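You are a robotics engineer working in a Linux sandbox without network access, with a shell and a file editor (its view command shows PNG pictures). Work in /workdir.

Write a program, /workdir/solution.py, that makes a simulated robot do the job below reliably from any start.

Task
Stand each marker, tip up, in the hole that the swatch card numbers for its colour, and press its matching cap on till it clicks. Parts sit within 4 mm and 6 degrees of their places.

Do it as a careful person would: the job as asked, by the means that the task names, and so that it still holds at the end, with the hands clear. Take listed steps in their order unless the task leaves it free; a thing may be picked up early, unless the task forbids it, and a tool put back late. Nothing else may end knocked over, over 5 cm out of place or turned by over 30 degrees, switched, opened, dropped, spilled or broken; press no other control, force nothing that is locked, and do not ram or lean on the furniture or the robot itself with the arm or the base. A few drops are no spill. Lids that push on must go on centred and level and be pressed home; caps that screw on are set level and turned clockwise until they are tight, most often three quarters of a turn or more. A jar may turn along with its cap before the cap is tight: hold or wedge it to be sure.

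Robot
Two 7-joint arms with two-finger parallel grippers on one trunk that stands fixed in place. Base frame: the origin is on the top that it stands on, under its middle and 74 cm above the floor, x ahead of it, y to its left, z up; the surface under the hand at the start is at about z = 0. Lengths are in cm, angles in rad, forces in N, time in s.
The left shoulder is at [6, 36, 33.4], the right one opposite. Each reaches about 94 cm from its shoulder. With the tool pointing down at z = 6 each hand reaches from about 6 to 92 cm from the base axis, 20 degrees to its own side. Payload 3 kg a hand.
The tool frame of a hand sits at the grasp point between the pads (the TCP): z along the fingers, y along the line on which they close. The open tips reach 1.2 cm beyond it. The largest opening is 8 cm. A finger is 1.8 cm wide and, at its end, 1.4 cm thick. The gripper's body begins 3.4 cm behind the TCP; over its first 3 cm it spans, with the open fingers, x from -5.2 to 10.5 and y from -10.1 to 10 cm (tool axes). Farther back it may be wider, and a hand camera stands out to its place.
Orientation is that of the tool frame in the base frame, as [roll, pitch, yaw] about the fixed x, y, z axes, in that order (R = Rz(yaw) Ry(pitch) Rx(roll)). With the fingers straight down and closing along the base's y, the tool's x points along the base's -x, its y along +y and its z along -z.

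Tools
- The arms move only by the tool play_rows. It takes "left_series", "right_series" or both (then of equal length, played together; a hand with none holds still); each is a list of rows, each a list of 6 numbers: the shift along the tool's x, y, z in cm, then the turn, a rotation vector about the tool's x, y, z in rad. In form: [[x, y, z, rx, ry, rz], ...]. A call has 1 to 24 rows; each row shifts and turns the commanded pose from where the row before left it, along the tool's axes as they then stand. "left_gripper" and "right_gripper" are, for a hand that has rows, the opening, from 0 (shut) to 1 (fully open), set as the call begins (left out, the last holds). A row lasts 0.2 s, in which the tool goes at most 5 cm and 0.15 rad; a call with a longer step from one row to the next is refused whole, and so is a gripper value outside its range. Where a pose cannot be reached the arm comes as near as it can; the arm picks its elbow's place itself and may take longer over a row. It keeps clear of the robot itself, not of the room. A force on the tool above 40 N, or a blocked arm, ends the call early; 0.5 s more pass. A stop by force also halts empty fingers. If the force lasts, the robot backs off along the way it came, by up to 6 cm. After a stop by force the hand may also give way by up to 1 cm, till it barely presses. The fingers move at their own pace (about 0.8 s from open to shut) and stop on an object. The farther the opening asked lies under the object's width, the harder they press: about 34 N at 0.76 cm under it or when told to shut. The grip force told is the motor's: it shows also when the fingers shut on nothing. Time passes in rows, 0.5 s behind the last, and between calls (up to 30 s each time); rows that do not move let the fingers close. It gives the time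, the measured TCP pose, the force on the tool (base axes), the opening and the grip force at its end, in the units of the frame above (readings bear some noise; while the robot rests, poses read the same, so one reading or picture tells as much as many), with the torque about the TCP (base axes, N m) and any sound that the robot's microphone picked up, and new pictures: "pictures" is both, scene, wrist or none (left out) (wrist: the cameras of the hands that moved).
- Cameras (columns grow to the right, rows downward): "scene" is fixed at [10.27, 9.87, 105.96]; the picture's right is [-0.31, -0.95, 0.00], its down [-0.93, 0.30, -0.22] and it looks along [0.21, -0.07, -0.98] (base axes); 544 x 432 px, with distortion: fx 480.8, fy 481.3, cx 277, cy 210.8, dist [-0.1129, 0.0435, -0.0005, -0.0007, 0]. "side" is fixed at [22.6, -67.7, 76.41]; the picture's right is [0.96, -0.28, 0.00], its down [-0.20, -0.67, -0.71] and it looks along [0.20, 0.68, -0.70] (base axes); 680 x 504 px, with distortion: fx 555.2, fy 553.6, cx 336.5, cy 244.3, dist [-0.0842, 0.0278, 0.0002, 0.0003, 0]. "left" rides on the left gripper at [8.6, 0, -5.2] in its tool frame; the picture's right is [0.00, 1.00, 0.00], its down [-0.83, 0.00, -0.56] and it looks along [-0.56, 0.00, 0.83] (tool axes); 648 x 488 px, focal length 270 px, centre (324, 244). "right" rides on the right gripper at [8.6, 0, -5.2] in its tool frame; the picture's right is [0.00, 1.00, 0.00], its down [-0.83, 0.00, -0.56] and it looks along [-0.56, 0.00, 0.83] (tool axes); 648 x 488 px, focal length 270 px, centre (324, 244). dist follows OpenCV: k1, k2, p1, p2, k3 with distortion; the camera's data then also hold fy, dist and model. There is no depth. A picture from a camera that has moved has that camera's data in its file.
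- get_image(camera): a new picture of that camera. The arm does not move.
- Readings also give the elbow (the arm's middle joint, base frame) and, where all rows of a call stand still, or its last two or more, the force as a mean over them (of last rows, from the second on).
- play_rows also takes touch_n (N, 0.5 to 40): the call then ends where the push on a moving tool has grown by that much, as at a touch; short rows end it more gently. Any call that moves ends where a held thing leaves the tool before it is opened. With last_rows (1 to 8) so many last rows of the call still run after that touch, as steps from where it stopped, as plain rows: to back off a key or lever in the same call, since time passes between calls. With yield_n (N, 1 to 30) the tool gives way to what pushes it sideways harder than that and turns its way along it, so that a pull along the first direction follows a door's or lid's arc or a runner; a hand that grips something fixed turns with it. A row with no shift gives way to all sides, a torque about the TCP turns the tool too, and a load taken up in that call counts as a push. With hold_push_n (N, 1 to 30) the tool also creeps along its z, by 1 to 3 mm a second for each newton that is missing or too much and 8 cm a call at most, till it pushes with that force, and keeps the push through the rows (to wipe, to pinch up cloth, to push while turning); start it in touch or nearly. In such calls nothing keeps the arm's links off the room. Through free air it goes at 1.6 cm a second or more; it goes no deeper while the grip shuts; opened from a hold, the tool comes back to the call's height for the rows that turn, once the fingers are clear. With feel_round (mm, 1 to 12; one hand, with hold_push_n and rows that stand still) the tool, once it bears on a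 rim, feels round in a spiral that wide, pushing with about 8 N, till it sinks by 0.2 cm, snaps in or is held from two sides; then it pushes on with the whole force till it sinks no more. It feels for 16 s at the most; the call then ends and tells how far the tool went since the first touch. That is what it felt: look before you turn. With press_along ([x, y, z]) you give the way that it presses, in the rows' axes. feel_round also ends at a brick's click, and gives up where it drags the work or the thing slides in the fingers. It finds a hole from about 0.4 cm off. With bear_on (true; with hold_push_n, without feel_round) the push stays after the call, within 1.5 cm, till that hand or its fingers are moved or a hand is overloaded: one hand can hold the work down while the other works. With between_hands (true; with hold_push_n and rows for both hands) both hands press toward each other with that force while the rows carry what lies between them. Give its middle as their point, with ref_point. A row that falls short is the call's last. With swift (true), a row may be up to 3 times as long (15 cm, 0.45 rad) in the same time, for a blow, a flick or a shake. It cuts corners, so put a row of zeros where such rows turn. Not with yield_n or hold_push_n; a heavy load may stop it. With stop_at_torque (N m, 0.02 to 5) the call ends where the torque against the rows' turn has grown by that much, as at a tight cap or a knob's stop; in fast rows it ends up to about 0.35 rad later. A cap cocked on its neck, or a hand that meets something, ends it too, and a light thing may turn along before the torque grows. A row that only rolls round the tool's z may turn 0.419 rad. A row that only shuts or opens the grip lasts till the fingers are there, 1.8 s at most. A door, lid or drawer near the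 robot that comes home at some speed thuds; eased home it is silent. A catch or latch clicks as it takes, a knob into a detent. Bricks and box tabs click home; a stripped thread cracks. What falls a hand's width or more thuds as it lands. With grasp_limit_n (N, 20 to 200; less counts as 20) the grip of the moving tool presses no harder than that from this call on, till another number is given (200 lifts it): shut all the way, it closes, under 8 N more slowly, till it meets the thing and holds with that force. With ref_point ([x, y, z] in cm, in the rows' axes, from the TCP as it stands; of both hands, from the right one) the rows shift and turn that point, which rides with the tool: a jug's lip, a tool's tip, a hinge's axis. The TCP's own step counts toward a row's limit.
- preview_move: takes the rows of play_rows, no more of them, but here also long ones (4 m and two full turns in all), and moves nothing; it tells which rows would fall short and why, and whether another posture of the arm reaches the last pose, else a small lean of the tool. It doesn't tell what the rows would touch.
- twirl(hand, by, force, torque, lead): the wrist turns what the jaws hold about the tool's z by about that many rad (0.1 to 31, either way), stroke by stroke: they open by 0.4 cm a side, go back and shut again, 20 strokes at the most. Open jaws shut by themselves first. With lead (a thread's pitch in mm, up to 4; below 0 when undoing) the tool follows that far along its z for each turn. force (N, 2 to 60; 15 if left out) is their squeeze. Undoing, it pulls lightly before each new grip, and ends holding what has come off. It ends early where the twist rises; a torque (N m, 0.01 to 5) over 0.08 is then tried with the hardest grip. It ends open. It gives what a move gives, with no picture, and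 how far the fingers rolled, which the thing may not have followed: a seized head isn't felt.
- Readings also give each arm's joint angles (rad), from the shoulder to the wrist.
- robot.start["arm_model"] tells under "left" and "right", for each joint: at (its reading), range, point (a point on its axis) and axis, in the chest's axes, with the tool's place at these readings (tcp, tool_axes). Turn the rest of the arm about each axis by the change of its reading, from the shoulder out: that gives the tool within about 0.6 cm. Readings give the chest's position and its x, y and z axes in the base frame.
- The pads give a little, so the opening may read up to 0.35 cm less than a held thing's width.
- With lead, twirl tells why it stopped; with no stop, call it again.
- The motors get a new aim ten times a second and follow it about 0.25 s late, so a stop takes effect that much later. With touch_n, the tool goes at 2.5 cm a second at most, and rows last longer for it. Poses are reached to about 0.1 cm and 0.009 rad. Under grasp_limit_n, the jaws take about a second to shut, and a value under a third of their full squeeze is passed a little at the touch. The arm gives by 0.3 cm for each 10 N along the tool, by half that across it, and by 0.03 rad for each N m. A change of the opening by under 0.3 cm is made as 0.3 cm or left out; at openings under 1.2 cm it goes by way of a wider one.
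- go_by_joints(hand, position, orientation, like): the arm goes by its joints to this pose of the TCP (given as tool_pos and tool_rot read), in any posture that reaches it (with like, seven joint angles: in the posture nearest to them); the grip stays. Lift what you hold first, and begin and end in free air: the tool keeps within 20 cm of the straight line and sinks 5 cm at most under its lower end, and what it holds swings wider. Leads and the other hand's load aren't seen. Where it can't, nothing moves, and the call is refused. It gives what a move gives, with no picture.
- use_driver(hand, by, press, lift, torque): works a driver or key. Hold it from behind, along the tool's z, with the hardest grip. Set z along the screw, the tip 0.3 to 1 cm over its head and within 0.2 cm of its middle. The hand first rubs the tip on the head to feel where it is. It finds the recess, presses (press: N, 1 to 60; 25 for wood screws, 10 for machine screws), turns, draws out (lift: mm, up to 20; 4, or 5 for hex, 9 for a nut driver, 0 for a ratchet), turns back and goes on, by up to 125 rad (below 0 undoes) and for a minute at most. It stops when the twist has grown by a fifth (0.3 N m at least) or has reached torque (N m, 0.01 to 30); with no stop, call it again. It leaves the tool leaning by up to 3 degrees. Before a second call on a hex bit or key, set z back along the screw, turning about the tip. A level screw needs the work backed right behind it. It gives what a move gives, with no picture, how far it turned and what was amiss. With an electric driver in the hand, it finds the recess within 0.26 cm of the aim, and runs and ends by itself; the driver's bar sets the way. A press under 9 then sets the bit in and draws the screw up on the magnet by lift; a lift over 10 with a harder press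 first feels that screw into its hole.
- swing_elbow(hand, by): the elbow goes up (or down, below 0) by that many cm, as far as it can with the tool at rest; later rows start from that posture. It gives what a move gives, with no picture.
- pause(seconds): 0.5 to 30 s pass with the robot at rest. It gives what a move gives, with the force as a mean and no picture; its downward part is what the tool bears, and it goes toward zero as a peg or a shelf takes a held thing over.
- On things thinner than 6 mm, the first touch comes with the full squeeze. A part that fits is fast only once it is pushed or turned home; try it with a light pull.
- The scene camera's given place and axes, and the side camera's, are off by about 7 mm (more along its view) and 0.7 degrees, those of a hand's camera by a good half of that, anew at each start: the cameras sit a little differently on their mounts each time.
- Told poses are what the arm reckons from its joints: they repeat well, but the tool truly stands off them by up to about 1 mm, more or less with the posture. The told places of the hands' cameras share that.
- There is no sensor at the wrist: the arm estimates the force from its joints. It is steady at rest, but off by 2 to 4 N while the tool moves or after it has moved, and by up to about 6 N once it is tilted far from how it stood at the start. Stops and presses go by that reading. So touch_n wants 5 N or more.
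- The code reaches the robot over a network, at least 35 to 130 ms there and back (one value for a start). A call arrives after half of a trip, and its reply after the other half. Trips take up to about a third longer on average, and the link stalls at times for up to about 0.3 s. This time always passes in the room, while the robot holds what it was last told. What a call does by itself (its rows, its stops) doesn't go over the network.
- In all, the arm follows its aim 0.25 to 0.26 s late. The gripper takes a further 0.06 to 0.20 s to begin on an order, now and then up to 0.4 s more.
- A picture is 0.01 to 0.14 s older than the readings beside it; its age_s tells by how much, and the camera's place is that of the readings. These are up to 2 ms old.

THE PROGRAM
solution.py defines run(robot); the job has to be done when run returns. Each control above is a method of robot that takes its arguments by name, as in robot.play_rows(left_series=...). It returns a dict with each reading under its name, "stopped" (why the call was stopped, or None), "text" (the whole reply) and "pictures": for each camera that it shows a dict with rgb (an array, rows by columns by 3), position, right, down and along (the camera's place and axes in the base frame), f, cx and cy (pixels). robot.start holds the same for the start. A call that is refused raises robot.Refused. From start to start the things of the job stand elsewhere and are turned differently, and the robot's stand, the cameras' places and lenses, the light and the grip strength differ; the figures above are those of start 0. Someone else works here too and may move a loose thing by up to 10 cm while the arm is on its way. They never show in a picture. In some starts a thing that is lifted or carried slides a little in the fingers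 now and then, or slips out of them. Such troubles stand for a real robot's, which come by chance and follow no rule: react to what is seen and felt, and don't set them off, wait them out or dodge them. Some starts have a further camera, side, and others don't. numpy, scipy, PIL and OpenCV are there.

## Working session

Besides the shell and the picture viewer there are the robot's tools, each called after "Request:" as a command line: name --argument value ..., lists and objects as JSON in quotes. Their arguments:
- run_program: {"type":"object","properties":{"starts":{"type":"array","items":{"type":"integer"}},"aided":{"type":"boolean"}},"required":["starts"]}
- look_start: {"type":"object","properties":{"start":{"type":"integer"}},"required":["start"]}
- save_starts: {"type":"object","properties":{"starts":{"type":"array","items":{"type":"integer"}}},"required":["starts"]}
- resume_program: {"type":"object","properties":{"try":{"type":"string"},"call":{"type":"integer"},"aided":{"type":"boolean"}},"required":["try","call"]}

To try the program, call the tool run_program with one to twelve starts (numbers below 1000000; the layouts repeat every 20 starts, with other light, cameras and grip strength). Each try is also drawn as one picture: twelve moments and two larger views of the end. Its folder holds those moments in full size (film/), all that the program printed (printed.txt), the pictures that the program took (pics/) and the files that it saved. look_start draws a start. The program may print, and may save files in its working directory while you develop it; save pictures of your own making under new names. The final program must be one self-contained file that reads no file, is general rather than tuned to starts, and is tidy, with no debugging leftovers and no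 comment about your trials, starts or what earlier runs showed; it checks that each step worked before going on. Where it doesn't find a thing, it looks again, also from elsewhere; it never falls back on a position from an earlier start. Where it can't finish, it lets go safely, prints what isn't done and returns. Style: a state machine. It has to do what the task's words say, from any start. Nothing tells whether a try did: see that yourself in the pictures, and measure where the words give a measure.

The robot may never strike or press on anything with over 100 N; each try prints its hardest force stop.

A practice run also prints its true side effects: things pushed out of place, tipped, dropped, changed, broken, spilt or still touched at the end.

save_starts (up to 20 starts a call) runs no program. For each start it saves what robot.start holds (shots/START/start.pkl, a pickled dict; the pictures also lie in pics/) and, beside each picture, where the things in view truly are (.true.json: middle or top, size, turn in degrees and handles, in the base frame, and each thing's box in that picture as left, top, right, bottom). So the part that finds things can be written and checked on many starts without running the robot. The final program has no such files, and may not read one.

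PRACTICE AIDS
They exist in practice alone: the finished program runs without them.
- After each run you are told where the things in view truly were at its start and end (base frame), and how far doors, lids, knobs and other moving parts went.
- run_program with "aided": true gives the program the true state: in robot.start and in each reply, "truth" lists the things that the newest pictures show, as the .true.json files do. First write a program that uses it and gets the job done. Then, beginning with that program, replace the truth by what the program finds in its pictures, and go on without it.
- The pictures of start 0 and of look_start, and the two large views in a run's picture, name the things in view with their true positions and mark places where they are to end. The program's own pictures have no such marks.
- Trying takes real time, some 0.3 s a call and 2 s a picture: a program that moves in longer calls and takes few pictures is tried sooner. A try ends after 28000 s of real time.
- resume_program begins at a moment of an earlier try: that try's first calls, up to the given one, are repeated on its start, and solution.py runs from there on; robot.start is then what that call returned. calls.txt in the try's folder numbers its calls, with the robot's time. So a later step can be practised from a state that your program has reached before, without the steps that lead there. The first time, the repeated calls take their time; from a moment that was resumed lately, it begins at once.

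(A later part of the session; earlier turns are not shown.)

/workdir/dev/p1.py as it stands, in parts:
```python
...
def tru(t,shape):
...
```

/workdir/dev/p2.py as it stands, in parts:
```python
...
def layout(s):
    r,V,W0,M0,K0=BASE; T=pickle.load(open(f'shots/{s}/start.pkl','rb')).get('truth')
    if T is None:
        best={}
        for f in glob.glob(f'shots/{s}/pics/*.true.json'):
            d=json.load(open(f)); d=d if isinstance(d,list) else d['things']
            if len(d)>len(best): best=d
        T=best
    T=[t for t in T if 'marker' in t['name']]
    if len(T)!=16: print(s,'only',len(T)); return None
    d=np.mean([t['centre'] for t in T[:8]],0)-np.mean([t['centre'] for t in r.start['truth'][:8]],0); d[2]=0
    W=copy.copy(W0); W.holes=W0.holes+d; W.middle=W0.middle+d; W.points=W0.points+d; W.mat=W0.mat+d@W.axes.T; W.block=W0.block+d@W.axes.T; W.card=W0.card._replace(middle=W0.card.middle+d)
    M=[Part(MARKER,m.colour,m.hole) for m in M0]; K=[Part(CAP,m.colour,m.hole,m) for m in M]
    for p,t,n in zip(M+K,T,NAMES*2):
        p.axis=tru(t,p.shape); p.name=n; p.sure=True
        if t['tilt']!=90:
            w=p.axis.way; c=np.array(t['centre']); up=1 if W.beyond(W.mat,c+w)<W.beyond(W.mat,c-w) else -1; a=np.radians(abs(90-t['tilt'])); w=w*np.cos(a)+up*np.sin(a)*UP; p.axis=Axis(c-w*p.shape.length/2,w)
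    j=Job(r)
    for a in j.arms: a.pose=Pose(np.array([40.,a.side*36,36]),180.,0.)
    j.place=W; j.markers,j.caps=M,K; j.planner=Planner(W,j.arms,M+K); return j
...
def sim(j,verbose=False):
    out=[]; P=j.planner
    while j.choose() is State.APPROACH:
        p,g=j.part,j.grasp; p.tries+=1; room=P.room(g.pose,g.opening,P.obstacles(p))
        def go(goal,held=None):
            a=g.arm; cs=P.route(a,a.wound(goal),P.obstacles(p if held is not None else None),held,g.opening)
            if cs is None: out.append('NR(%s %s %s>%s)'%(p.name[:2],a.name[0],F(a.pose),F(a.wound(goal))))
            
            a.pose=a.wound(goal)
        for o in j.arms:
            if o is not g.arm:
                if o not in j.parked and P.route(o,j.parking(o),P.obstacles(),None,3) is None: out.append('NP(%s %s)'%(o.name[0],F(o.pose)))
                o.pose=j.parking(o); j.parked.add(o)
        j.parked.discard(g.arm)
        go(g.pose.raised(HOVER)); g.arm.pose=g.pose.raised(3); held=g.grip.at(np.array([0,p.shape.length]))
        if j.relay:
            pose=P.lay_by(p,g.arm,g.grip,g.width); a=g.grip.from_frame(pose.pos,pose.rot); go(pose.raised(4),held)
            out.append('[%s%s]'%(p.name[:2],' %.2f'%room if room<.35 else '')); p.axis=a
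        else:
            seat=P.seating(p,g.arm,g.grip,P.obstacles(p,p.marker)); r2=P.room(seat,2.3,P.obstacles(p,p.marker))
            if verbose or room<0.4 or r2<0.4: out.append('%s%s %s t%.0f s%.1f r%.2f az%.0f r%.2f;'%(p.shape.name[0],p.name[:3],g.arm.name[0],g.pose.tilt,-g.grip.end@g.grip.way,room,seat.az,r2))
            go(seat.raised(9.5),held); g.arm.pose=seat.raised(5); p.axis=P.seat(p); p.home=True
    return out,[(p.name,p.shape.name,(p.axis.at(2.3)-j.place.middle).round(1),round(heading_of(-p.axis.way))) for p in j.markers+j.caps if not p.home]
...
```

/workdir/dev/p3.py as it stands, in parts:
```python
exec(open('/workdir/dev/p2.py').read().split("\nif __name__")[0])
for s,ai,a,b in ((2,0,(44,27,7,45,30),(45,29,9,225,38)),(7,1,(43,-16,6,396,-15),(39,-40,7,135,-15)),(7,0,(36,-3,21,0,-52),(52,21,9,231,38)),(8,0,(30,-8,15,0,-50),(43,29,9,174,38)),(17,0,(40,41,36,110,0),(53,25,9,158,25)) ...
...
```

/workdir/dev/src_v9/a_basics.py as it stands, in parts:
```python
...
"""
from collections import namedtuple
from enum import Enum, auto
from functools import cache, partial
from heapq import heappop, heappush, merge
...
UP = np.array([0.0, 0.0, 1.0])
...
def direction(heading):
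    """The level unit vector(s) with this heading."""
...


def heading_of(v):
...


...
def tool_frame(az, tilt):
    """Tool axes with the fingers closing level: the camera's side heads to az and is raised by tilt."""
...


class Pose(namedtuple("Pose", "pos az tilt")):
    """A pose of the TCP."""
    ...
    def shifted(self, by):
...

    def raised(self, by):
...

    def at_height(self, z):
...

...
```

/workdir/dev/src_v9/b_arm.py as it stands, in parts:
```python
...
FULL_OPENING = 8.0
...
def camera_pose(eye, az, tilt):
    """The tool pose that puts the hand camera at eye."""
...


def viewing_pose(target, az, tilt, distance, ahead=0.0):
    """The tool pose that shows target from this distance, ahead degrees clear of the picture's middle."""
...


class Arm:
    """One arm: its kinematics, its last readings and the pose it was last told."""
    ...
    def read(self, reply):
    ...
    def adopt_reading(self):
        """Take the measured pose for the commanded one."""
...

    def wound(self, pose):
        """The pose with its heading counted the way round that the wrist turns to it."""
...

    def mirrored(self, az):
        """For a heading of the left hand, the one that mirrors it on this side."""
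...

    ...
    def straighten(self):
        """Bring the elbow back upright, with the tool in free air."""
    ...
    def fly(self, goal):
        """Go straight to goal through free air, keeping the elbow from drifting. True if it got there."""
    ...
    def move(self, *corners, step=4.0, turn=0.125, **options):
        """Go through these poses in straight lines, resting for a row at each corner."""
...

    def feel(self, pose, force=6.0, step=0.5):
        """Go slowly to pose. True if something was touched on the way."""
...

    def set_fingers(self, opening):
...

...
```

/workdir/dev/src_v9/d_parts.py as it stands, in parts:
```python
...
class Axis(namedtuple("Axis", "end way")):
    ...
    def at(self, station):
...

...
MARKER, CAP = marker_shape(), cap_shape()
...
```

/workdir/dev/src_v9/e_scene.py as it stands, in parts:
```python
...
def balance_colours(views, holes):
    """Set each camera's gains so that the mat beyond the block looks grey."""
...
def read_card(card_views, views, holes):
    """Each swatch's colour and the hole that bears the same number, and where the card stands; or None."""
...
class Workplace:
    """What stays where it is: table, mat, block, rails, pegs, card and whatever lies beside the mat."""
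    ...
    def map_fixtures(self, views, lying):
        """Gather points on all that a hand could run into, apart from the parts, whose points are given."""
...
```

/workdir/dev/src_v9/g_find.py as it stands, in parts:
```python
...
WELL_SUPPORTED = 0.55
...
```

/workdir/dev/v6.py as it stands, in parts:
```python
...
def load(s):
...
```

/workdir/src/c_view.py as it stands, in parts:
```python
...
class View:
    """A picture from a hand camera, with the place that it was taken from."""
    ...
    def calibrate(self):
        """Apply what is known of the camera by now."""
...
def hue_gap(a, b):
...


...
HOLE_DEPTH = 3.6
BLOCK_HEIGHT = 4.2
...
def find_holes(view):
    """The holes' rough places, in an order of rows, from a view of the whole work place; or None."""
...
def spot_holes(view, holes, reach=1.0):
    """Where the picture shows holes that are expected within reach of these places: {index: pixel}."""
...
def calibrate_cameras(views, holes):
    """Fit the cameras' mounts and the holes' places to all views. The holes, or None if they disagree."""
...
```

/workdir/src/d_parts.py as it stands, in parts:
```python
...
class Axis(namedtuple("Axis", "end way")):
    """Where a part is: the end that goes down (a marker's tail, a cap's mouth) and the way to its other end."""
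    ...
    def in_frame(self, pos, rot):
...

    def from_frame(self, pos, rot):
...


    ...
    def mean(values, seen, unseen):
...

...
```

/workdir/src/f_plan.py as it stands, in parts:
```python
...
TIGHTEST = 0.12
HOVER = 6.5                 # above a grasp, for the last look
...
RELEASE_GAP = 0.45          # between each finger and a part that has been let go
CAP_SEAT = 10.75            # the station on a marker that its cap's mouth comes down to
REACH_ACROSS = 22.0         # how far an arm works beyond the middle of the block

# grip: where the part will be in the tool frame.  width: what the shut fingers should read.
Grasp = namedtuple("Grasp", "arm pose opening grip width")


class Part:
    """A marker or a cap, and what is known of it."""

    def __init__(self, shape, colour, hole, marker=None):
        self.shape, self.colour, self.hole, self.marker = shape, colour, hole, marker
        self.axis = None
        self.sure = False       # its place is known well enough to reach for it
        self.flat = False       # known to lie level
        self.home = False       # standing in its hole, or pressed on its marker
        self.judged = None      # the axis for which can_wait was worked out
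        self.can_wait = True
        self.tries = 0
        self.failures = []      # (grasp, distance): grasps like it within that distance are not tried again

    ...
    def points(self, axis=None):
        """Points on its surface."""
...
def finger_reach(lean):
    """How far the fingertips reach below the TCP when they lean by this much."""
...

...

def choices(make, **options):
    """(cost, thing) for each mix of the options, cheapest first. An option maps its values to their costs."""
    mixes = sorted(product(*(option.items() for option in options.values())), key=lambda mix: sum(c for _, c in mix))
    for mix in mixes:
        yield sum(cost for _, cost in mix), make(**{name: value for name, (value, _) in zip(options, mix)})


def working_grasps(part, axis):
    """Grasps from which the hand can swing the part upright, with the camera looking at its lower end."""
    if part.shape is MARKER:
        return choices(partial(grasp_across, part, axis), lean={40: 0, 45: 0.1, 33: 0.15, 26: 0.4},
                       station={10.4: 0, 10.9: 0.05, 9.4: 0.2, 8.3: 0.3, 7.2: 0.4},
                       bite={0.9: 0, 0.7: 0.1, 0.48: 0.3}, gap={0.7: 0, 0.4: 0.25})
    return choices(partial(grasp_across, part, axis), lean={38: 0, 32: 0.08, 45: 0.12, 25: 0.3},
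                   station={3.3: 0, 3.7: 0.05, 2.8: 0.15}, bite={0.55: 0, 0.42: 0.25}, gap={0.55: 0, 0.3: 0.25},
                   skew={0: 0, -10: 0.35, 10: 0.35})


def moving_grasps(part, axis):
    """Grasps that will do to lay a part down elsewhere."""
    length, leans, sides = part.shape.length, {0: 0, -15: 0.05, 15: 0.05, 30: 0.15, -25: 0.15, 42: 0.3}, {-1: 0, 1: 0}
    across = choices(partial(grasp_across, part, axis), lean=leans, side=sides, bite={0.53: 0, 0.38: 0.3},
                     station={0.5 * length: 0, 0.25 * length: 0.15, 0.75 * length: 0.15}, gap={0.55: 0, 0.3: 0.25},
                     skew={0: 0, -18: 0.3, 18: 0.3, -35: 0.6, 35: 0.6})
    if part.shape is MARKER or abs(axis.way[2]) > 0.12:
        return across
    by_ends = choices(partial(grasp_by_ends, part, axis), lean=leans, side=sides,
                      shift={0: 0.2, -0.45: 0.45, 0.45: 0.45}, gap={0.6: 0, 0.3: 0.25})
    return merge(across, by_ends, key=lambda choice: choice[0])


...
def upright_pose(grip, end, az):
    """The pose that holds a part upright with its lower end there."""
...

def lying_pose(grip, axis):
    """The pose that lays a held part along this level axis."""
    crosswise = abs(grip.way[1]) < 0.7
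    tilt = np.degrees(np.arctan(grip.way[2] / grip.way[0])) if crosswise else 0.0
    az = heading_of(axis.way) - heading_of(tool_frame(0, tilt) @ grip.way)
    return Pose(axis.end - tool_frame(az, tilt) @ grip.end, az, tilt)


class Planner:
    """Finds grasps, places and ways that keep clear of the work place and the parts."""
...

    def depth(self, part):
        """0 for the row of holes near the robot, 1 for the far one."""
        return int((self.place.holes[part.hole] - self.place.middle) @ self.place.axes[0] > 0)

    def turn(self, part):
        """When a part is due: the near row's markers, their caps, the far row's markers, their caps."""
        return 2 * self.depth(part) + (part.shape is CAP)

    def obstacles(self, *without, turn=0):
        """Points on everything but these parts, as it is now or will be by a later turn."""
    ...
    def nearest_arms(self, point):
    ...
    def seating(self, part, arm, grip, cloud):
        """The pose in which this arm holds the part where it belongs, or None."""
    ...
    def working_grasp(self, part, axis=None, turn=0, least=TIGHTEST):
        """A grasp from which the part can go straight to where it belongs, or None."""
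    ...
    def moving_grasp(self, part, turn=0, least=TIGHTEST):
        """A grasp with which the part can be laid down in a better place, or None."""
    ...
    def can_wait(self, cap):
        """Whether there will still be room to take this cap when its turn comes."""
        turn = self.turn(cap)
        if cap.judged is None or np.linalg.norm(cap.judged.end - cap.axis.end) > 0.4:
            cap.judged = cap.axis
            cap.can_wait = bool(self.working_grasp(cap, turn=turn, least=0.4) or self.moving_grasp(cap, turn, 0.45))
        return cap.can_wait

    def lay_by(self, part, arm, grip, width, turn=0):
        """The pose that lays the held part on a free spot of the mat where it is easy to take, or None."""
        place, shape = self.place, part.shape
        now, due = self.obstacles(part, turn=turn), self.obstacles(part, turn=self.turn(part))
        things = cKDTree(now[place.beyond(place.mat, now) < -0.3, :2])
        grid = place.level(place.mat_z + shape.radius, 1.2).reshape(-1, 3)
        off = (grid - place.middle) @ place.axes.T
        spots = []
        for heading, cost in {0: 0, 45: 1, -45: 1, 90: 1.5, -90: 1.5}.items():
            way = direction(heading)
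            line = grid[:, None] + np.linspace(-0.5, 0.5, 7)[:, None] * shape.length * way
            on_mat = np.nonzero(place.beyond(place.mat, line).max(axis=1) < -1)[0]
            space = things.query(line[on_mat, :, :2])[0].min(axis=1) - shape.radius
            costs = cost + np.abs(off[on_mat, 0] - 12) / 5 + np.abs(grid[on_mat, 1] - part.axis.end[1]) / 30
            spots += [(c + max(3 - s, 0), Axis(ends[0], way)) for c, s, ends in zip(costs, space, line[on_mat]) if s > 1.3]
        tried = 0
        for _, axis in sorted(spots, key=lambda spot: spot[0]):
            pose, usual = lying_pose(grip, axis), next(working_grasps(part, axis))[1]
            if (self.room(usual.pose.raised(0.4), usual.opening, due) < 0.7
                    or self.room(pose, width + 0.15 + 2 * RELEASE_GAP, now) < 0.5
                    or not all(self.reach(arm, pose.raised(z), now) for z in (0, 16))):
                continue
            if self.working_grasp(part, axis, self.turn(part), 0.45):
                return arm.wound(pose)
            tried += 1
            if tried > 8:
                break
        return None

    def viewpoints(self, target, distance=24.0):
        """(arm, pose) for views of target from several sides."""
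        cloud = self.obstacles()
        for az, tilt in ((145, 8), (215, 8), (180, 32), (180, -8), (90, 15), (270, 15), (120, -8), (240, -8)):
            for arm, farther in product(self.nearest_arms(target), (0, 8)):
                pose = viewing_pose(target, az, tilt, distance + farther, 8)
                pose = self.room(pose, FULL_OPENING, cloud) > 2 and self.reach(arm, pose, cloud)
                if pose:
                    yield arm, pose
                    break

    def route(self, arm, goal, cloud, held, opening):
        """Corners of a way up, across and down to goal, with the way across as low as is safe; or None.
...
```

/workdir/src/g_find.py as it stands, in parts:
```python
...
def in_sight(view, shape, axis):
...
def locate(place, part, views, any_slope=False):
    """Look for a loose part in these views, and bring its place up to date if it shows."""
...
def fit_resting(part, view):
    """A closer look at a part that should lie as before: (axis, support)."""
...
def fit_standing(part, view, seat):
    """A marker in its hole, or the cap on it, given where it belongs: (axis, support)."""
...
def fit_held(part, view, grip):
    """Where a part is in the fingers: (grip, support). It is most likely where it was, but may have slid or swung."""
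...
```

View /workdir/start0/pics/000_side.png

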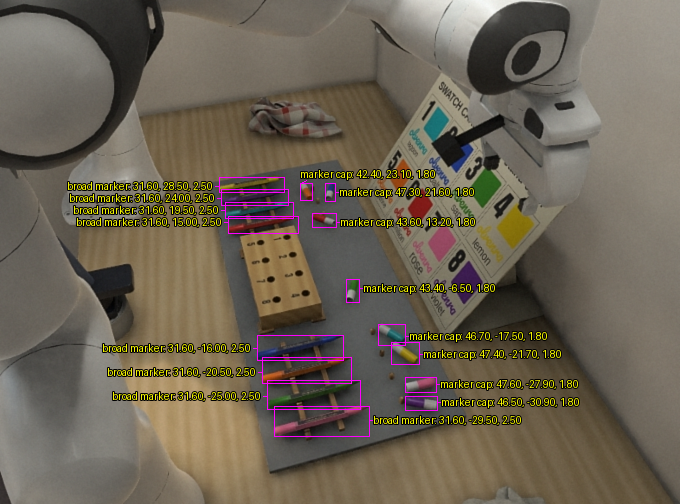

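```bash
cd /workdir && cp -r src dev/src_v10 && cat > src/h_job.py <<'EOF'


# ---------------------------------------------------------------- the job

MOST_TRIES = 9              # for each part in each round
MOST_ROUNDS = 3
MOST_UPSETS = 8             # interrupted moves in a row
IN_PLACE = 0.38             # the support that shows a part where it belongs
# Where to feel for a way in, ahead of and beside the best guess. The camera is less sure of how far ahead.
PROBES = ((0, 0), (0.2, 0), (-0.2, 0), (0, 0.17), (0, -0.17), (0.4, 0), (-0.4, 0))


class State(Enum):
    SURVEY = auto()         # find the holes, read the card, map the work place and the parts
    CHOOSE = auto()         # the next part, and how to take it
    SEARCH = auto()         # look for a part that isn't where it was
    APPROACH = auto()       # go over it and look once more
    PICK = auto()
    LAY_DOWN = auto()       # put it where it can be taken properly
    CARRY = auto()          # swing it upright over its place
    STAND = auto()          # a marker into its hole
    PRESS = auto()          # a cap onto its marker
    CONFIRM = auto()        # see that it stayed there
    TAMP = auto()           # push home a cap that has not clicked
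    RECOVER = auto()        # a move ended early
    REVIEW = auto()         # look over the work, and take up again what isn't done
    DONE = auto()


class Interrupted(Exception):
    """A move could not be made or did not get there, or the part left the fingers."""


class Job:
    def __init__(self, robot):
        self.robot = robot
        self.arms = [Arm(robot, "left"), Arm(robot, "right")]
        self.place = self.planner = None
        self.markers, self.caps = [], []
        self.parked = set()
        self.part = self.grasp = None       # the part in work, and how it is taken
        self.arm = self.arms[0]
        self.grip = None                    # where it is in the tool frame, while it is held
        self.heading = 0.0                  # of the hand that sets it in place
        self.relay = False                  # it is only to be laid down elsewhere
        self.upsets = self.rounds = 0

    def run(self):
        state = State.SURVEY
        while state is not State.DONE:
            try:
                state = getattr(self, state.name.lower())()
            except (Interrupted, self.robot.Refused):
                state = State.RECOVER
        self.finish()

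    # -- moving about

    def parking(self, arm):
        beside = 40 if self.place is None else min(46, 47 + arm.side * self.place.middle[1])
        return Pose(np.array([40, arm.side * beside, 36.0]), arm.mirrored(110), 0.0)

    def park(self, arm):
        if arm not in self.parked:
            self.travel(arm, self.parking(arm), alone=False)
            arm.straighten()
            self.parked.add(arm)

    def travel(self, arm, goal, opening=None, alone=True):
        """Up, across and down to goal, with the other arm out of the way."""
        for other in self.arms:
            if alone and other is not arm:
                self.park(other)
        self.parked.discard(arm)
        goal, carrying = arm.wound(goal), self.grip is not None and arm is self.arm
        if self.planner is None:
            corners = [pose.at_height(max(arm.pose.pos[2], goal.pos[2])) for pose in (arm.pose, goal)]
        else:
            held = self.grip.at(np.array([0, self.part.shape.length])) if carrying else None
            cloud = self.planner.obstacles(self.part if carrying else None)
            corners = self.planner.route(arm, goal, cloud, held, max(arm.width, opening or 0))
        if corners is None:
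            raise Interrupted
        if np.linalg.norm(corners[0].pos - arm.pose.pos) > 0.1:
            self.shift(arm, corners[0])
        arm.next_opening = opening
        if not all(arm.fly(corner) for corner in corners[1:]):
            raise Interrupted
        if abs(arm.joints[2]) > 0.4:
            arm.straighten()
        if np.linalg.norm(goal.pos - arm.pose.pos) > 0.02:
            self.shift(arm, goal)

    def shift(self, arm, *poses, **options):
        if self.dropped() or not arm.move(*poses, **options):
            raise Interrupted

    def views_from(self, viewpoints):
        """A view from each of these (arm, pose) that can be got to."""
        for arm, pose in viewpoints:
            with suppress(Interrupted):
                self.travel(arm, pose, FULL_OPENING)
                yield View(arm)

    def views_of_block(self):
        return self.views_from(self.planner.viewpoints(self.place.middle + 6 * UP, 22, FROM_BEYOND))

    # -- the part in the fingers

    def dropped(self):
        return self.grip is not None and self.arm.width < 0.5

    def held_axis(self):
        return self.grip.from_frame(self.arm.pos, self.arm.rot)

    def upright_at(self, end):
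        return upright_pose(self.grip, end, self.heading)

    def check_hold(self):
        """Look at the part in the fingers and bring the grip up to date. Gives the view."""
        view = View(self.arm)
        grip, support = fit_held(self.part, view, self.grasp.grip)
        if support > 0.4:
            self.grip = grip
        return view

    def thread(self, ledge, height, depth):
        """Lower the part from height above a ledge to depth below it, feeling about if it catches. True once past."""
        arm = self.arm
        for ahead, aside in PROBES:
            spot = ledge + ahead * direction(self.heading) + aside * direction(self.heading + 90)
            self.shift(arm, self.upright_at(spot + height * UP), step=1.0)
            arm.feel(self.upright_at(spot - depth * UP), step=0.3)
            sunk = ledge[2] - self.held_axis().end[2]
            if sunk > 0.6 * depth:
                return True
            self.shift(arm, arm.pose.raised(max(sunk, 0) + 0.5), step=0.5)
            height = max(-sunk, 0) + 0.5
        return False

    def lift_to(self, z):
        """Straight up, until the part's lower end is at this height."""
        self.shift(self.arm, self.arm.pose.raised(z - self.held_axis().end[2]), step=1.0)

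    def let_go(self, axis, rise):
        """Open the fingers a little, so that the part stays at axis, and go straight up."""
        self.arm.set_fingers(max(self.arm.width, self.grasp.width - 0.15) + 0.15 + 2 * RELEASE_GAP)
        self.part.axis, self.part.sure, self.grip = axis, False, None
        self.shift(self.arm, self.arm.pose.raised(rise), step=1.5)

    # -- states

    def survey(self):
        for arm in self.arms:
            self.shift(arm, arm.pose.at_height(38))
        views, card_views, holes = [], [], None
        overviews = ((0, 44, 0), (1, 42, -10), (0, 38, 12), (1, 48, 0))
        for view in self.views_from((self.arms[i], camera_pose([x, y, 42], 180, 30)) for i, x, y in overviews):
            views.append(view)
            holes = find_holes(view)
            if holes is not None:
                break
        for change in (0, 3, -3) if holes is not None else ():
            middle = holes.mean(axis=0)
            for arm in self.arms:
                at_card = camera_pose(middle + [5 + change, arm.side * 8, 31 + change], 180, -22)
                poses = [camera_pose(middle + [5 + change, arm.side * 25, 26], 180, 21)]
                poses += [viewing_pose(middle, arm.mirrored(az), tilt + change, 19, ahead)
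                          for az, tilt, ahead in ((180, 38, 5), (90, 34, 8), (30, -15, 8), (0, -50, 32))]
                card_views += self.views_from([(arm, at_card)])
                views += self.views_from((arm, pose) for pose in poses)
            measured = calibrate_cameras(views, holes)
            if measured is None:
                continue
            holes = measured
            balance_colours(views, holes)
            for view in card_views:
                view.calibrate()
            card = read_card(card_views, views, holes)
            if card is not None:
                self.take_stock(Workplace(views, holes, card), views, card_views)
                return State.CHOOSE
        return State.DONE

    def take_stock(self, place, views, card_views):
        self.place = place
        self.markers = [Part(MARKER, colour, hole) for colour, hole in zip(place.card.colours, place.card.holes)]
        self.caps = [Part(CAP, marker.colour, marker.hole, marker) for marker in self.markers]
        parts = self.markers + self.caps
        for part in parts:
            locate(place, part, views + card_views)
        place.map_fixtures(views, np.concatenate([np.zeros((0, 3))] + [part.points() for part in parts if part.axis]))
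        self.planner = Planner(place, self.arms, parts)

    def choose(self):
        """Row by row, the near one first, since the hand reaches in over the far one."""
        planner = self.planner
        left = [part for part in planner.parts if not part.home and part.tries < MOST_TRIES]
        for self.part in left:
            if planner.seated(self.part):
                return State.CONFIRM
            if not self.part.sure:
                return State.SEARCH
        left.sort(key=lambda part: abs((part.axis.end - self.place.middle) @ self.place.axes[1]))
        # Standing markers leave the hand less room, so caps that would be shut in are moved first.
        early = [part for part in left if part.marker and not part.marker.home and not planner.can_wait(part)]
        steps = [(early, planner.moving_grasp, True)]
        for turn in range(4):
            due = [part for part in left if planner.turn(part) == turn and (part.marker is None or part.marker.home)]
            for least in (0.35, TIGHTEST):
                steps += [([part for part in due if part.flat], partial(planner.working_grasp, least=least), False),
                          (due, partial(planner.moving_grasp, least=least), True)]
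        for parts, plan, self.relay in steps:
            for self.part in parts:
                self.grasp = plan(self.part)
                if self.grasp:
                    self.arm = self.grasp.arm
                    return State.APPROACH
        return State.REVIEW

    def search(self):
        """Look where the part was last seen, then all over the work place."""
        part, place = self.part, self.place
        part.sure = False
        sweep = [place.middle + [x, y] @ place.axes - BLOCK_HEIGHT * UP
                 for x, y in ((12, 0), (8, 28), (8, -28), (-12, 0), (-10, 24), (-10, -24))]
        visited = []
        while sweep and not part.sure:
            middle = part.axis and part.axis.at(part.shape.length / 2)
            close = part.axis and len(visited) < 3 and all(np.linalg.norm(middle - spot) > 2 for spot in visited)
            visited += [middle] if close else []
            viewpoints = self.planner.viewpoints(*((middle, 24) if close else (sweep.pop(0), 32)), FROM_ABOVE)
            views = []
            for view in islice(self.views_from(viewpoints), 4 if close else 2):
                views.append(view)
                if len(views) > 1:
                    locate(place, part, views, any_slope=True)
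                if part.sure:
                    break
            for other in self.planner.parts:
                shown = other.sure and all(in_sight(view, other.shape, other.axis) for view in views)
                if other is not part and not other.home and len(views) > 1 and (shown or not other.sure):
                    locate(place, other, views)
        if not part.sure:
            part.tries = MOST_TRIES
        elif self.planner.seated(part):
            return self.settle()
        return State.CHOOSE

    def approach(self):
        part, arm, grasp = self.part, self.arm, self.grasp
        part.tries += 1
        part.failures.append((grasp, 3.0))
        self.travel(arm, grasp.pose.raised(HOVER), grasp.opening)
        part.failures.pop()
        axis, support = fit_resting(part, View(arm))
        if support < WELL_SUPPORTED:
            return State.SEARCH
        pinch = (grasp.pose.pos - part.axis.end) @ part.axis.way
        moved = axis.at(pinch) - part.axis.at(pinch)
        turned = hue_gap(heading_of(axis.way), heading_of(part.axis.way)) * (abs(axis.way[2]) < STEEP)
        part.axis = axis
        if np.linalg.norm(moved) > 0.4 or abs(turned) > 8:
            return State.CHOOSE
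        pose = grasp.pose.shifted(moved * [1, 1, 0])
        self.grasp = grasp._replace(pose=pose._replace(az=pose.az + turned))
        return State.PICK

    def pick(self):
        part, arm, grasp = self.part, self.arm, self.grasp
        self.shift(arm, grasp.pose.raised(HOVER - 2.5))
        blocked = arm.feel(grasp.pose) and arm.pos[2] > grasp.pose.pos[2] + 0.2
        if not blocked:
            arm.set_fingers(0.0)
        if blocked or not -0.45 < arm.width - grasp.width < 0.35:
            part.sure = False
            part.failures.append((grasp, 0.45))
            arm.set_fingers(grasp.opening)
            self.shift(arm, arm.pose.raised(HOVER))
            return State.SEARCH
        self.grip, self.upsets = grasp.grip, 0
        self.shift(arm, arm.pose.raised(3), step=1.0)
        return State.LAY_DOWN if self.relay else State.CARRY

    def lay_down(self):
        """On a free spot of the mat, or else back where it was."""
        part, arm = self.part, self.arm
        spot = self.upsets < 2 and self.planner.lay_by(part, arm, self.grip, arm.width)
        pose = spot or self.grasp.pose
        self.travel(arm, pose.raised(4))
        arm.feel(pose)
        if not spot:
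            self.let_go(part.axis, 5)
            return State.SEARCH
        self.let_go(self.planner.lying_under(part, self.held_axis()), 5)
        part.sure = part.flat = True
        return State.CHOOSE

    def carry(self):
        part, arm, planner = self.part, self.arm, self.planner
        pose = planner.seating(part, arm, self.grip, planner.obstacles(part, part.marker))
        if pose is None:
            return State.LAY_DOWN
        self.heading = pose.az
        self.travel(arm, pose.raised(9.5))
        self.check_hold()
        return State.STAND if part.shape is MARKER else State.PRESS

    def sight_hole(self, view):
        """The part's hole, as this view sees it and the free ones round it."""
        holes = self.place.holes
        free = holes[[marker.hole for marker in self.markers if not marker.home]]
        offsets = [view.at_height(pixel, holes[0, 2]) - free[i] for i, pixel in spot_holes(view, free, 0.5).items()]
        return holes[self.part.hole] + (np.median(offsets, axis=0) if offsets else 0)

    def stand(self):
        hole = self.place.holes[self.part.hole]
        for height in (1.6, 2.6):
            self.shift(self.arm, self.upright_at(hole + height * UP), step=2.0)
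            if self.thread(self.sight_hole(self.check_hold()), 0.9, HOLE_DEPTH + 0.3):
                self.let_go(self.planner.seat(self.part), 6)
                return State.CONFIRM
        return State.LAY_DOWN

    def press(self):
        cap, marker, seat = self.part, self.part.marker, self.planner.seat(self.part)
        for height in (1.6, 2.6, 1.2):
            tip = marker.axis.at(MARKER.length)
            self.shift(self.arm, self.upright_at(tip + height * UP), step=2.0)
            axis, support = fit_standing(marker, self.check_hold(), self.planner.seat(marker))
            if support < 0.75 * IN_PLACE:
                marker.home = marker.sure = False
                break
            marker.axis = axis
            if self.thread(axis.at(NOSE), MARKER.length - NOSE + 0.7, 0.95) and self.push_home(seat.end):
                cap.clicked = self.arm.clicked
                self.let_go(seat, 4.5)
                return State.CONFIRM
            self.lift_to(tip[2] + 1.6)
        return State.LAY_DOWN

    def push_home(self, seat):
        """Push the cap down its marker. True if it clicked, or is at least borne by the marker's shoulder."""
        arm = self.arm
        arm.clicked = False
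        arm.feel(self.upright_at(seat + 0.5 * UP), step=0.3)
        borne = False
        if self.held_axis().end[2] < seat[2] + 1.2:
            for force in (20, 33):
                if not arm.clicked:
                    borne |= arm.feel(self.upright_at(seat - 1.5 * UP), force, step=0.12) or arm.force[2] > 12
        return arm.clicked or borne

    def stands(self, part, view):
        """Whether the view shows the part where it belongs."""
        seat = self.planner.seat(part)
        axis, support = fit_standing(part, view, seat)
        if support < IN_PLACE or np.linalg.norm(axis.end - seat.end) > 1.2:
            return False
        part.axis = axis
        return True

    def confirm(self):
        if any(self.stands(self.part, view) for view in chain([View(self.arm)], islice(self.views_of_block(), 3))):
            return self.settle()
        self.part.clicked = False
        return State.SEARCH

    def settle(self):
        """The part is where it belongs. A cap is home only once it has clicked."""
        if self.part.shape is CAP and not self.part.clicked:
            return State.TAMP
        self.part.home = self.part.sure = True
        return State.CHOOSE

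    def tamp(self):
        """Push on the cap's top with the shut fingers, harder than a grip can."""
        cap = self.part
        cap.tries += 1
        self.arm = arm = self.planner.nearest_arms(cap.axis.end)[0]
        pose = arm.wound(Pose(cap.axis.at(CAP.length) + finger_reach(0) * UP, arm.mirrored(150), 0.0))
        self.travel(arm, pose.raised(2.5), 0.0)
        arm.clicked = False
        borne = arm.feel(pose.raised(-1), step=0.3) and arm.feel(arm.pose.raised(-2.5), 32, step=0.12)
        # A cap that bears this much at the height of its seat was home already.
        cap.clicked = arm.clicked or (borne and arm.pos[2] - finger_reach(0) < self.planner.seat(cap).at(CAP.length)[2] + 0.2)
        self.shift(arm, arm.pose.raised(5))
        cap.home = cap.sure = cap.clicked
        return State.CHOOSE

    def recover(self):
        self.upsets += 1
        if self.upsets > MOST_UPSETS:
            return State.DONE
        if self.dropped():
            part, axis = self.part, self.held_axis()
            part.axis = self.planner.seat(part)
            if np.linalg.norm((axis.end - part.axis.end)[:2]) > 1:
                part.axis = self.planner.lying_under(part, axis)
            part.sure, self.grip = False, None
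        for arm in self.arms:
            arm.adopt_reading()
            if arm.pos[2] < 24:
                arm.move(arm.pose.raised(5), step=1.0)
            arm.straighten()
        if self.planner is None:
            return State.SURVEY
        self.part.tries += 1
        return State.CHOOSE if self.grip is None else State.LAY_DOWN

    def review(self):
        unseen = [cap if cap.home else cap.marker for cap in self.caps if cap.marker.home]
        for view in islice(self.views_of_block(), 3):
            unseen = [part for part in unseen if not self.stands(part, view)]
            if not unseen:
                break
        for part in unseen:
            part.home = False
        for part in self.planner.parts:
            if not part.home:
                part.sure, part.tries, part.failures = False, 0, []
        self.rounds += 1
        return State.DONE if self.rounds == MOST_ROUNDS or all(cap.home for cap in self.caps) else State.CHOOSE

    def finish(self):
        if self.grip is not None:
            self.arm.feel(self.arm.pose.at_height(self.place.table_z))
            with suppress(Interrupted):
                self.let_go(self.held_axis(), 8)
        for arm in self.arms:
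            with suppress(Interrupted):
                self.park(arm)
        if self.planner is None:
            print("Not done: the block and the swatch card could not be made out.")
        for part in self.markers + self.caps:
            if not part.home:
                print(f"Not done: the {part.shape.name} of hue {part.colour.hue:.0f} degrees is not in its place.")


def run(robot):
    Job(robot).run()
EOF
python3 - <<'EOF'
import re
p='src/a_basics.py'; s=open(p).read()
s=s.replace("from collections import namedtuple\n","from collections import namedtuple\nfrom contextlib import suppress\n"); open(p,'w').write(s)
p='src/f_plan.py'; s=open(p).read()
s=s.replace('''CAP_SEAT = 10.75            # the station on a marker that its cap's mouth comes down to
REACH_ACROSS = 22.0         # how far an arm works beyond the middle of the block
''','''CAP_SEAT = 10.75            # the station on a marker that its cap's mouth comes down to
NOSE = 12.95                # and the one below its felt that the mouth may catch on
STEEP = 0.8                 # the sine of the slope from which a part counts as standing on end
REACH_ACROSS = 22.0         # how far an arm works beyond the middle of the block
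CLEAR_OF_TRUNK = 27.0       # how far ahead a raised hand stays
# Headings and tilts of the hand for looking at something.
FROM_ABOVE = ((145, 8), (215, 8), (180, 32), (180, -8), (90, 15), (270, 15), (120, -8), (240, -8), (180, 52))
FROM_BEYOND = ((35, -15), (-35, -15), (10, -10), (-60, -15), (60, -15))
''')
s=s.replace('''        self.home = False       # standing in its hole, or pressed on its marker
''','''        self.home = False       # standing in its hole, or pressed on its marker
        self.clicked = False
''')
s=s.replace('''def choices(make''','''def grasp_on_end(part, axis, az, tilt, gap):
    """Fingers on either side of a part that stands on end, a third of the way down."""
    pose = Pose(axis.at(part.shape.length * (0.5 + np.sign(axis.way[2]) / 6)), az, tilt)
    return Grasp(None, pose, 1.4 + 2 * gap, axis.in_frame(pose.pos, pose.rot), 2 * part.shape.radius)


def choices(make''')
s=s.replace("station={10.4: 0, 10.9: 0.05, 9.4: 0.2, 8.3: 0.3, 7.2: 0.4},","station={8.4: 0, 9.4: 0.15, 10.3: 0.2, 10.7: 0.3, 7.4: 0.4},")
s=s.replace('''    """Grasps that will do to lay a part down elsewhere."""
''','''    """Grasps that will do to lay a part down elsewhere."""
    if abs(axis.way[2]) > STEEP:
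        return choices(partial(grasp_on_end, part, axis), az={az: abs(az - 180) / 300 for az in range(0, 360, 30)},
                       tilt={55: 0, 45: 0.2, 35: 0.5}, gap={0.7: 0, 0.35: 0.25})
''')
s=s.replace('''def lying_pose(grip, axis):
    """The pose that lays a held part along this level axis."""
    crosswise = abs(grip.way[1]) < 0.7
    tilt = np.degrees(np.arctan(grip.way[2] / grip.way[0])) if crosswise else 0.0
    az = heading_of(axis.way) - heading_of(tool_frame(0, tilt) @ grip.way)
    return Pose(axis.end - tool_frame(az, tilt) @ grip.end, az, tilt)
''','''def lying_pose(grip, axis, length):
    """The pose that lays a held part along this level axis, as nearly as the hand may lean."""
    crosswise = abs(grip.way[1]) < 0.7
    tilt = np.clip(np.degrees(np.arctan(grip.way[2] / grip.way[0])), -25, 48) if crosswise else 0.0
    way = tool_frame(0, tilt) @ grip.way
    az = heading_of(axis.way) - heading_of(way)
    return Pose(axis.end - tool_frame(az, tilt) @ grip.end, az, tilt).raised(max(-way[2], 0) * length)
''')
s=s.replace("lying_pose(grip, axis), next(","lying_pose(grip, axis, shape.length), next(")
s=s.replace('''    def depth(self, part):
        """0 for the row of holes near the robot, 1 for the far one."""
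        return int((self.place.holes[part.hole] - self.place.middle) @ self.place.axes[0] > 0)

    def turn(self, part):
        """When a part is due: the near row's markers, their caps, the far row's markers, their caps."""
        return 2 * self.depth(part) + (part.shape is CAP)
''','''    def seated(self, part):
        """Whether a part was last thought to be where it belongs."""
        ends = np.array([0, part.shape.length])
        return part.axis is not None and np.linalg.norm(part.axis.at(ends) - self.seat(part).at(ends), axis=1).max() < 1.5

    def lying_under(self, part, axis):
        """Where a part comes to lie on the mat if it is let go at axis."""
        way, half = direction(heading_of(axis.way)), part.shape.length / 2
        return Axis(axis.at(half) * [1, 1, 0] + (self.place.mat_z + part.shape.radius) * UP - half * way, way)

    def turn(self, part):
        """When a part is due: the near row's markers, their caps, the far row's markers, their caps."""
        far = (self.place.holes[part.hole] - self.place.middle) @ self.place.axes[0] > 0
        return 2 * int(far) + (part.shape is CAP)
''')
s=s.replace('''            cap.can_wait = bool(self.working_grasp(cap, turn=turn, least=0.4) or self.moving_grasp(cap, turn, 0.45))''',
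'''            cap.can_wait = bool(cap.flat and self.working_grasp(cap, turn=turn, least=0.4) or self.moving_grasp(cap, turn, 0.45))''')
s=s.replace('''    def viewpoints(self, target, distance=24.0):
        """(arm, pose) for views of target from several sides."""
        cloud = self.obstacles()
        for az, tilt in ((145, 8), (215, 8), (180, 32), (180, -8), (90, 15), (270, 15), (120, -8), (240, -8)):
            for arm, farther in product(self.nearest_arms(target), (0, 8)):
                pose = viewing_pose(target, az, tilt, distance + farther, 8)
''','''    def viewpoints(self, target, distance, angles):
        """(arm, pose) for views of target from these sides."""
        cloud = self.obstacles()
        for az, tilt in angles:
            for arm, farther in product(self.nearest_arms(target), (0, 8)):
                pose = viewing_pose(target, az, tilt, distance + farther, 8)
                pose = pose.shifted([max(CLEAR_OF_TRUNK - pose.pos[0], 0), 0, 0])
''')
open(p,'w').write(s)
p='dev/p2.py'; s=open(p).read()
s=s.replace("p.axis=tru(t,p.shape); p.name=n; p.sure=True","p.axis=tru(t,p.shape); p.name=n; p.sure=True; p.flat=t['tilt']==90").replace("p.axis=a\n","p.axis=a; p.flat=True\n")
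open(p,'w').write(s)
EOF
cat dev/p1.py | head -40
```

```text
exec(open('/workdir/dev/v6.py').read().split("if __name__")[0])
import json,copy
def tru(t,shape):
    w=direction(t['yaw']+(90. if shape is CAP else -90.)); return Axis(np.array(t['centre'])-w*shape.length/2,w)
def world(s):
    r,V,H=load(s); C=read_card([V[1],V[7]],V,H); W=Workplace(V,H,C)
    order=[min(range(8),key=lambda i:abs(hue_gap(C.colours[i].hue,h))) for h in (183,228,108,52,22,1,339,276)]
    M=[Part(MARKER,C.colours[i],C.holes[i]) for i in order]; K=[Part(CAP,m.colour,m.hole,m) for m in M]
    for p,t,n in zip(M+K,r.start['truth'],NAMES*2): p.axis=tru(t,p.shape); p.name=n
    W.map_fixtures(V,np.concatenate([p.points() for p in M+K]))
    return r,V,W,M,K
if __name__=='__main__':
  ims=[]
  for s in S8[:6]:
    t=time.time(); r,V,W,M,K=world(s); print(s,W.block-W.middle@W.axes.T,len(W.points),time.time()-t)
    g=W.level(2,0.1); im=bgr(V[0].colours(g)*0.7)
    for p in W.points:
        a,b=((p-g[0,0])@W.axes.T/0.1).astype(int); cv2.circle(im,(b,a),1,(0,int(min(255,p[2]*45)),int(255-min(255,p[2]*45))),-1)
    ims.append(im[100:])
  mont(ims,'dev/m1.png',2,0.8)
```

```bash
cd /workdir && export OMP_NUM_THREADS=1; ls shots; (timeout 560 python3 dev/p2.py 0 1 2 3 4 5 6 7 8 9 > dev/o1.txt 2>&1 &) ; timeout 560 python3 dev/p2.py 19 10 11 12 13 14 15 16 17 18 > dev/o2.txt 2>&1; sleep 10; cat dev/o1.txt dev/o2.txt
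```

```text
0
1
10
11
12
13
14
15
16
17
18
19
2
3
4
5
6
7
8
9
0 12s mred l t33 s10.7 r0.39 az0 r3.00; mora r t33 s10.7 r0.39 az360 r1.46; cpin r t25 s3.7 r0.39 az360 r1.89; [re] mblu r t33 s10.7 r0.39 az360 r3.00; mtea l t33 s10.7 r0.39 az0 r1.46; [gr] [te] [ye]  []
1 13s [vi 0.16] mred l t33 s10.7 r0.39 az0 r3.00; mora r t33 s10.7 r0.39 az360 r1.46; [pi] [re] mblu r t33 s10.7 r0.39 az360 r3.00; mtea l t33 s10.7 r0.39 az0 r1.46; [gr] [ye] [te] [bl]  []
2 13s mred l t33 s10.7 r0.39 az0 r3.00; mora r t33 s10.7 r0.39 az360 r1.46; cora l t38 s3.3 r0.38 az0 r1.89; [re] mblu r t33 s10.7 r0.39 az360 r3.00; mtea l t33 s10.7 r0.39 az0 r1.46; [ye] [te] [bl] [gr]  []
3 9s [or 0.19] mred l t33 s10.7 r0.37 az0 r3.00; [pi] [vi] mtea l t33 s10.7 r0.37 az0 r1.46; [te]  []
4 14s mred l t33 s10.7 r0.39 az0 r3.00; mora r t33 s10.7 r0.39 az360 r1.46; [re] [or] mblu r t33 s10.7 r0.39 az360 r3.00; mtea l t33 s10.7 r0.39 az0 r1.46; [te] [gr] [bl]  []
5 9s mred l t33 s10.7 r0.39 az0 r3.00; mora r t33 s10.7 r0.39 az360 r1.46; [or] [pi] mblu r t33 s10.7 r0.39 az360 r3.00; mtea l t33 s10.7 r0.39 az0 r1.46; cgre l t38 s3.7 r0.35 az0 r1.96; [te] [ye]  []
6 18s [ye 0.23] mred l t33 s10.7 r0.39 az0 r3.00; mora r t33 s10.7 r0.39 az360 r1.46; [pi] [vi] [or] mblu r t33 s10.7 r0.39 az360 r3.00; mtea l t33 s10.7 r0.39 az0 r1.46; [gr] [bl]  []
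7 8s [te 0.23] mred l t33 s10.7 r0.39 az0 r3.00; mora r t33 s10.7 r0.39 az360 r1.46; [re] mblu r t33 s10.7 r0.39 az360 r3.00; mtea l t33 s10.7 r0.39 az0 r1.46; [gr] [ye]  []
8 6s mred l t33 s10.7 r0.39 az0 r3.00; mora r t33 s10.7 r0.39 az360 r1.46; [re] [vi] mblu r t33 s10.7 r0.39 az360 r3.00; mtea l t33 s10.7 r0.39 az0 r1.46; [ye]  []
9 14s [te] mred l t33 s10.7 r0.39 az0 r3.00; mora r t33 s10.7 r0.39 az360 r1.46; [vi] [or] [re] mblu r t33 s10.7 r0.39 az360 r3.00; mtea l t33 s10.7 r0.39 az0 r1.46; [bl] [gr]  []
19 16s mred l t33 s10.7 r0.39 az0 r3.00; mora r t33 s10.7 r0.39 az360 r1.46; [or] [pi] mblu r t33 s10.7 r0.39 az360 r3.00; mtea l t33 s10.7 r0.39 az0 r1.46; [te] [bl] [ye] LEFT [('green', 'cap', array([-2.6, 36.2, -4.6]), 19)]
10 13s mred l t33 s10.7 r0.37 az0 r3.00; [or] [vi] [re] mtea l t33 s10.7 r0.37 az0 r1.46; cblu l t45 s3.3 r0.38 az0 r1.14; [ye]  []
11 16s [pi 0.18] mred l t33 s10.7 r0.39 az0 r3.00; mora r t33 s10.7 r0.39 az360 r1.46; cora l t25 s3.3 r0.37 az0 r1.83; mblu r t33 s10.7 r0.39 az360 r3.00; mtea l t33 s10.7 r0.39 az0 r1.46; [te] [bl] [gr] [ye]  []
12 15s [gr 0.27] [pi 0.25] [vi] mred l t33 s10.7 r0.37 az0 r3.00; mtea l t33 s10.7 r0.37 az0 r1.46; [te] [ye]  []
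13 14s [bl 0.33] mred l t33 s10.7 r0.37 az0 r3.00; [vi] [pi] [or] mtea l t33 s10.7 r0.37 az0 r1.46; [ye] [gr]  []
14 15s mred l t33 s10.7 r0.39 az0 r3.00; mora r t33 s10.7 r0.39 az360 r1.46; [pi] [re] mblu r t33 s10.7 r0.39 az360 r3.00; mtea l t33 s10.7 r0.39 az0 r1.46; [ye] [te] [bl] [gr]  []
15 13s mred l t33 s10.7 r0.39 az0 r3.00; mora r t33 s10.7 r0.39 az360 r1.46; cora l t25 s2.8 r0.36 az0 r1.29; [pi] [vi] mblu r t33 s10.7 r0.39 az360 r3.00; mtea l t33 s10.7 r0.39 az0 r1.46; [ye] [bl]  []
16 3s mred l t33 s10.7 r0.39 az0 r3.00; mora r t33 s10.7 r0.39 az360 r1.46; [re] [or] mblu r t33 s10.7 r0.39 az360 r3.00; mtea l t33 s10.7 r0.39 az0 r1.46; cblu l t32 s3.3 r0.39 az0 r1.29;  []
17 14s mred l t33 s10.7 r0.39 az0 r3.00; mora r t33 s10.7 r0.39 az360 r1.46; cred l t25 s3.3 r0.38 az0 r1.83; [pi] [or] mblu r t33 s10.7 r0.39 az360 r3.00; mtea l t33 s10.7 r0.39 az0 r1.46; [bl] [te] [ye]  []
18 19s [bl] mred l t33 s10.7 r0.39 az0 r3.00; mora r t33 s10.7 r0.39 az360 r1.46; [vi] [or] [re] mblu r t33 s10.7 r0.39 az360 r3.00; mtea l t33 s10.7 r0.39 az0 r1.46; [ye] [te] [gr]  []
```

```bash
cd /workdir && wc -l src/* && grep -n "def grasp_on_end\|def seated\|FROM_BEYOND" src/*.py && ls shots/19/pics && cat shots/19/pics/*scene*.true.json | python3 -c "
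import json,sys
d=json.load(sys.stdin); d=d if isinstance(d,list) else d['things']
for t in d: print({k:v for k,v in t.items() if k!='box'})"
```

```text
   79 src/a_basics.py
  197 src/b_arm.py
  218 src/c_view.py
  212 src/d_parts.py
  239 src/e_scene.py
  375 src/f_plan.py
  155 src/g_find.py
  441 src/h_job.py
 1916 total
src/f_plan.py:22:FROM_BEYOND = ((35, -15), (-35, -15), (10, -10), (-60, -15), (60, -15))
src/f_plan.py:105:def grasp_on_end(part, axis, az, tilt, gap):
src/f_plan.py:187:    def seated(self, part):
src/h_job.py:106:        return self.views_from(self.planner.viewpoints(self.place.middle + 6 * UP, 22, FROM_BEYOND))
000_left.json
000_left.png
000_left.true.json
000_right.json
000_right.png
000_right.true.json
000_scene.json
000_scene.png
000_scene.true.json
000_side.json
000_side.png
000_side.true.json
{'name': 'broad marker', 'centre': [31.6, 14.5, 2.5], 'size': [1.4, 1.2, 14.3], 'yaw': 90.0, 'tilt': 90, 'foot_top_z': [1.9, 3.1]}
{'name': 'broad marker', 'centre': [31.6, -21.0, 2.5], 'size': [1.4, 1.2, 14.3], 'yaw': 90.0, 'tilt': 90, 'foot_top_z': [1.9, 3.1]}
{'name': 'broad marker', 'centre': [31.6, -30.0, 2.5], 'size': [1.4, 1.2, 14.3], 'yaw': 90.0, 'tilt': 90, 'foot_top_z': [1.9, 3.1]}
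{'name': 'broad marker', 'centre': [31.6, 23.5, 2.5], 'size': [1.4, 1.2, 14.3], 'yaw': 90.0, 'tilt': 90, 'foot_top_z': [1.9, 3.1]}
{'name': 'broad marker', 'centre': [31.6, -25.5, 2.5], 'size': [1.4, 1.2, 14.3], 'yaw': 90.0, 'tilt': 90, 'foot_top_z': [1.9, 3.1]}
{'name': 'broad marker', 'centre': [31.6, 10.0, 2.5], 'size': [1.4, 1.2, 14.3], 'yaw': 90.0, 'tilt': 90, 'foot_top_z': [1.9, 3.1]}
{'name': 'broad marker', 'centre': [31.6, -34.5, 2.5], 'size': [1.4, 1.2, 14.3], 'yaw': 90.0, 'tilt': 90, 'foot_top_z': [1.9, 3.1]}
{'name': 'broad marker', 'centre': [31.6, 19.0, 2.5], 'size': [1.4, 1.2, 14.3], 'yaw': 90.0, 'tilt': 90, 'foot_top_z': [1.9, 3.1]}
{'name': 'marker cap', 'centre': [46.3, 4.4, 1.8], 'size': [1.4, 1.4, 4.6], 'yaw': 176.0, 'tilt': 90, 'foot_top_z': [0.9, 2.6]}
{'name': 'marker cap', 'centre': [50.2, 13.1, 1.8], 'size': [1.4, 1.4, 4.6], 'yaw': -167.0, 'tilt': 90, 'foot_top_z': [0.9, 2.6]}
{'name': 'marker cap', 'centre': [29.6, 30.7, 0.7], 'size': [1.4, 1.4, 4.6], 'yaw': 109.0, 'tilt': 90, 'foot_top_z': [-0.3, 1.7]}
{'name': 'marker cap', 'centre': [53.4, -33.8, 1.4], 'size': [1.4, 1.4, 4.6], 'yaw': -68.0, 'tilt': 112, 'foot_top_z': [-0.1, 3.0]}
{'name': 'marker cap', 'centre': [39.8, 0.2, 1.8], 'size': [1.4, 1.4, 4.6], 'yaw': 119.0, 'tilt': 90, 'foot_top_z': [0.9, 2.6]}
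{'name': 'marker cap', 'centre': [35.0, 27.2, 1.8], 'size': [1.4, 1.4, 4.6], 'yaw': -172.0, 'tilt': 90, 'foot_top_z': [0.9, 2.6]}
{'name': 'marker cap', 'centre': [45.8, -26.2, 1.8], 'size': [1.4, 1.4, 4.6], 'yaw': 123.0, 'tilt': 90, 'foot_top_z': [0.9, 2.6]}
{'name': 'marker cap', 'centre': [50.4, 6.6, 1.8], 'size': [1.4, 1.4, 4.6], 'yaw': 57.0, 'tilt': 90, 'foot_top_z': [0.9, 2.6]}
```

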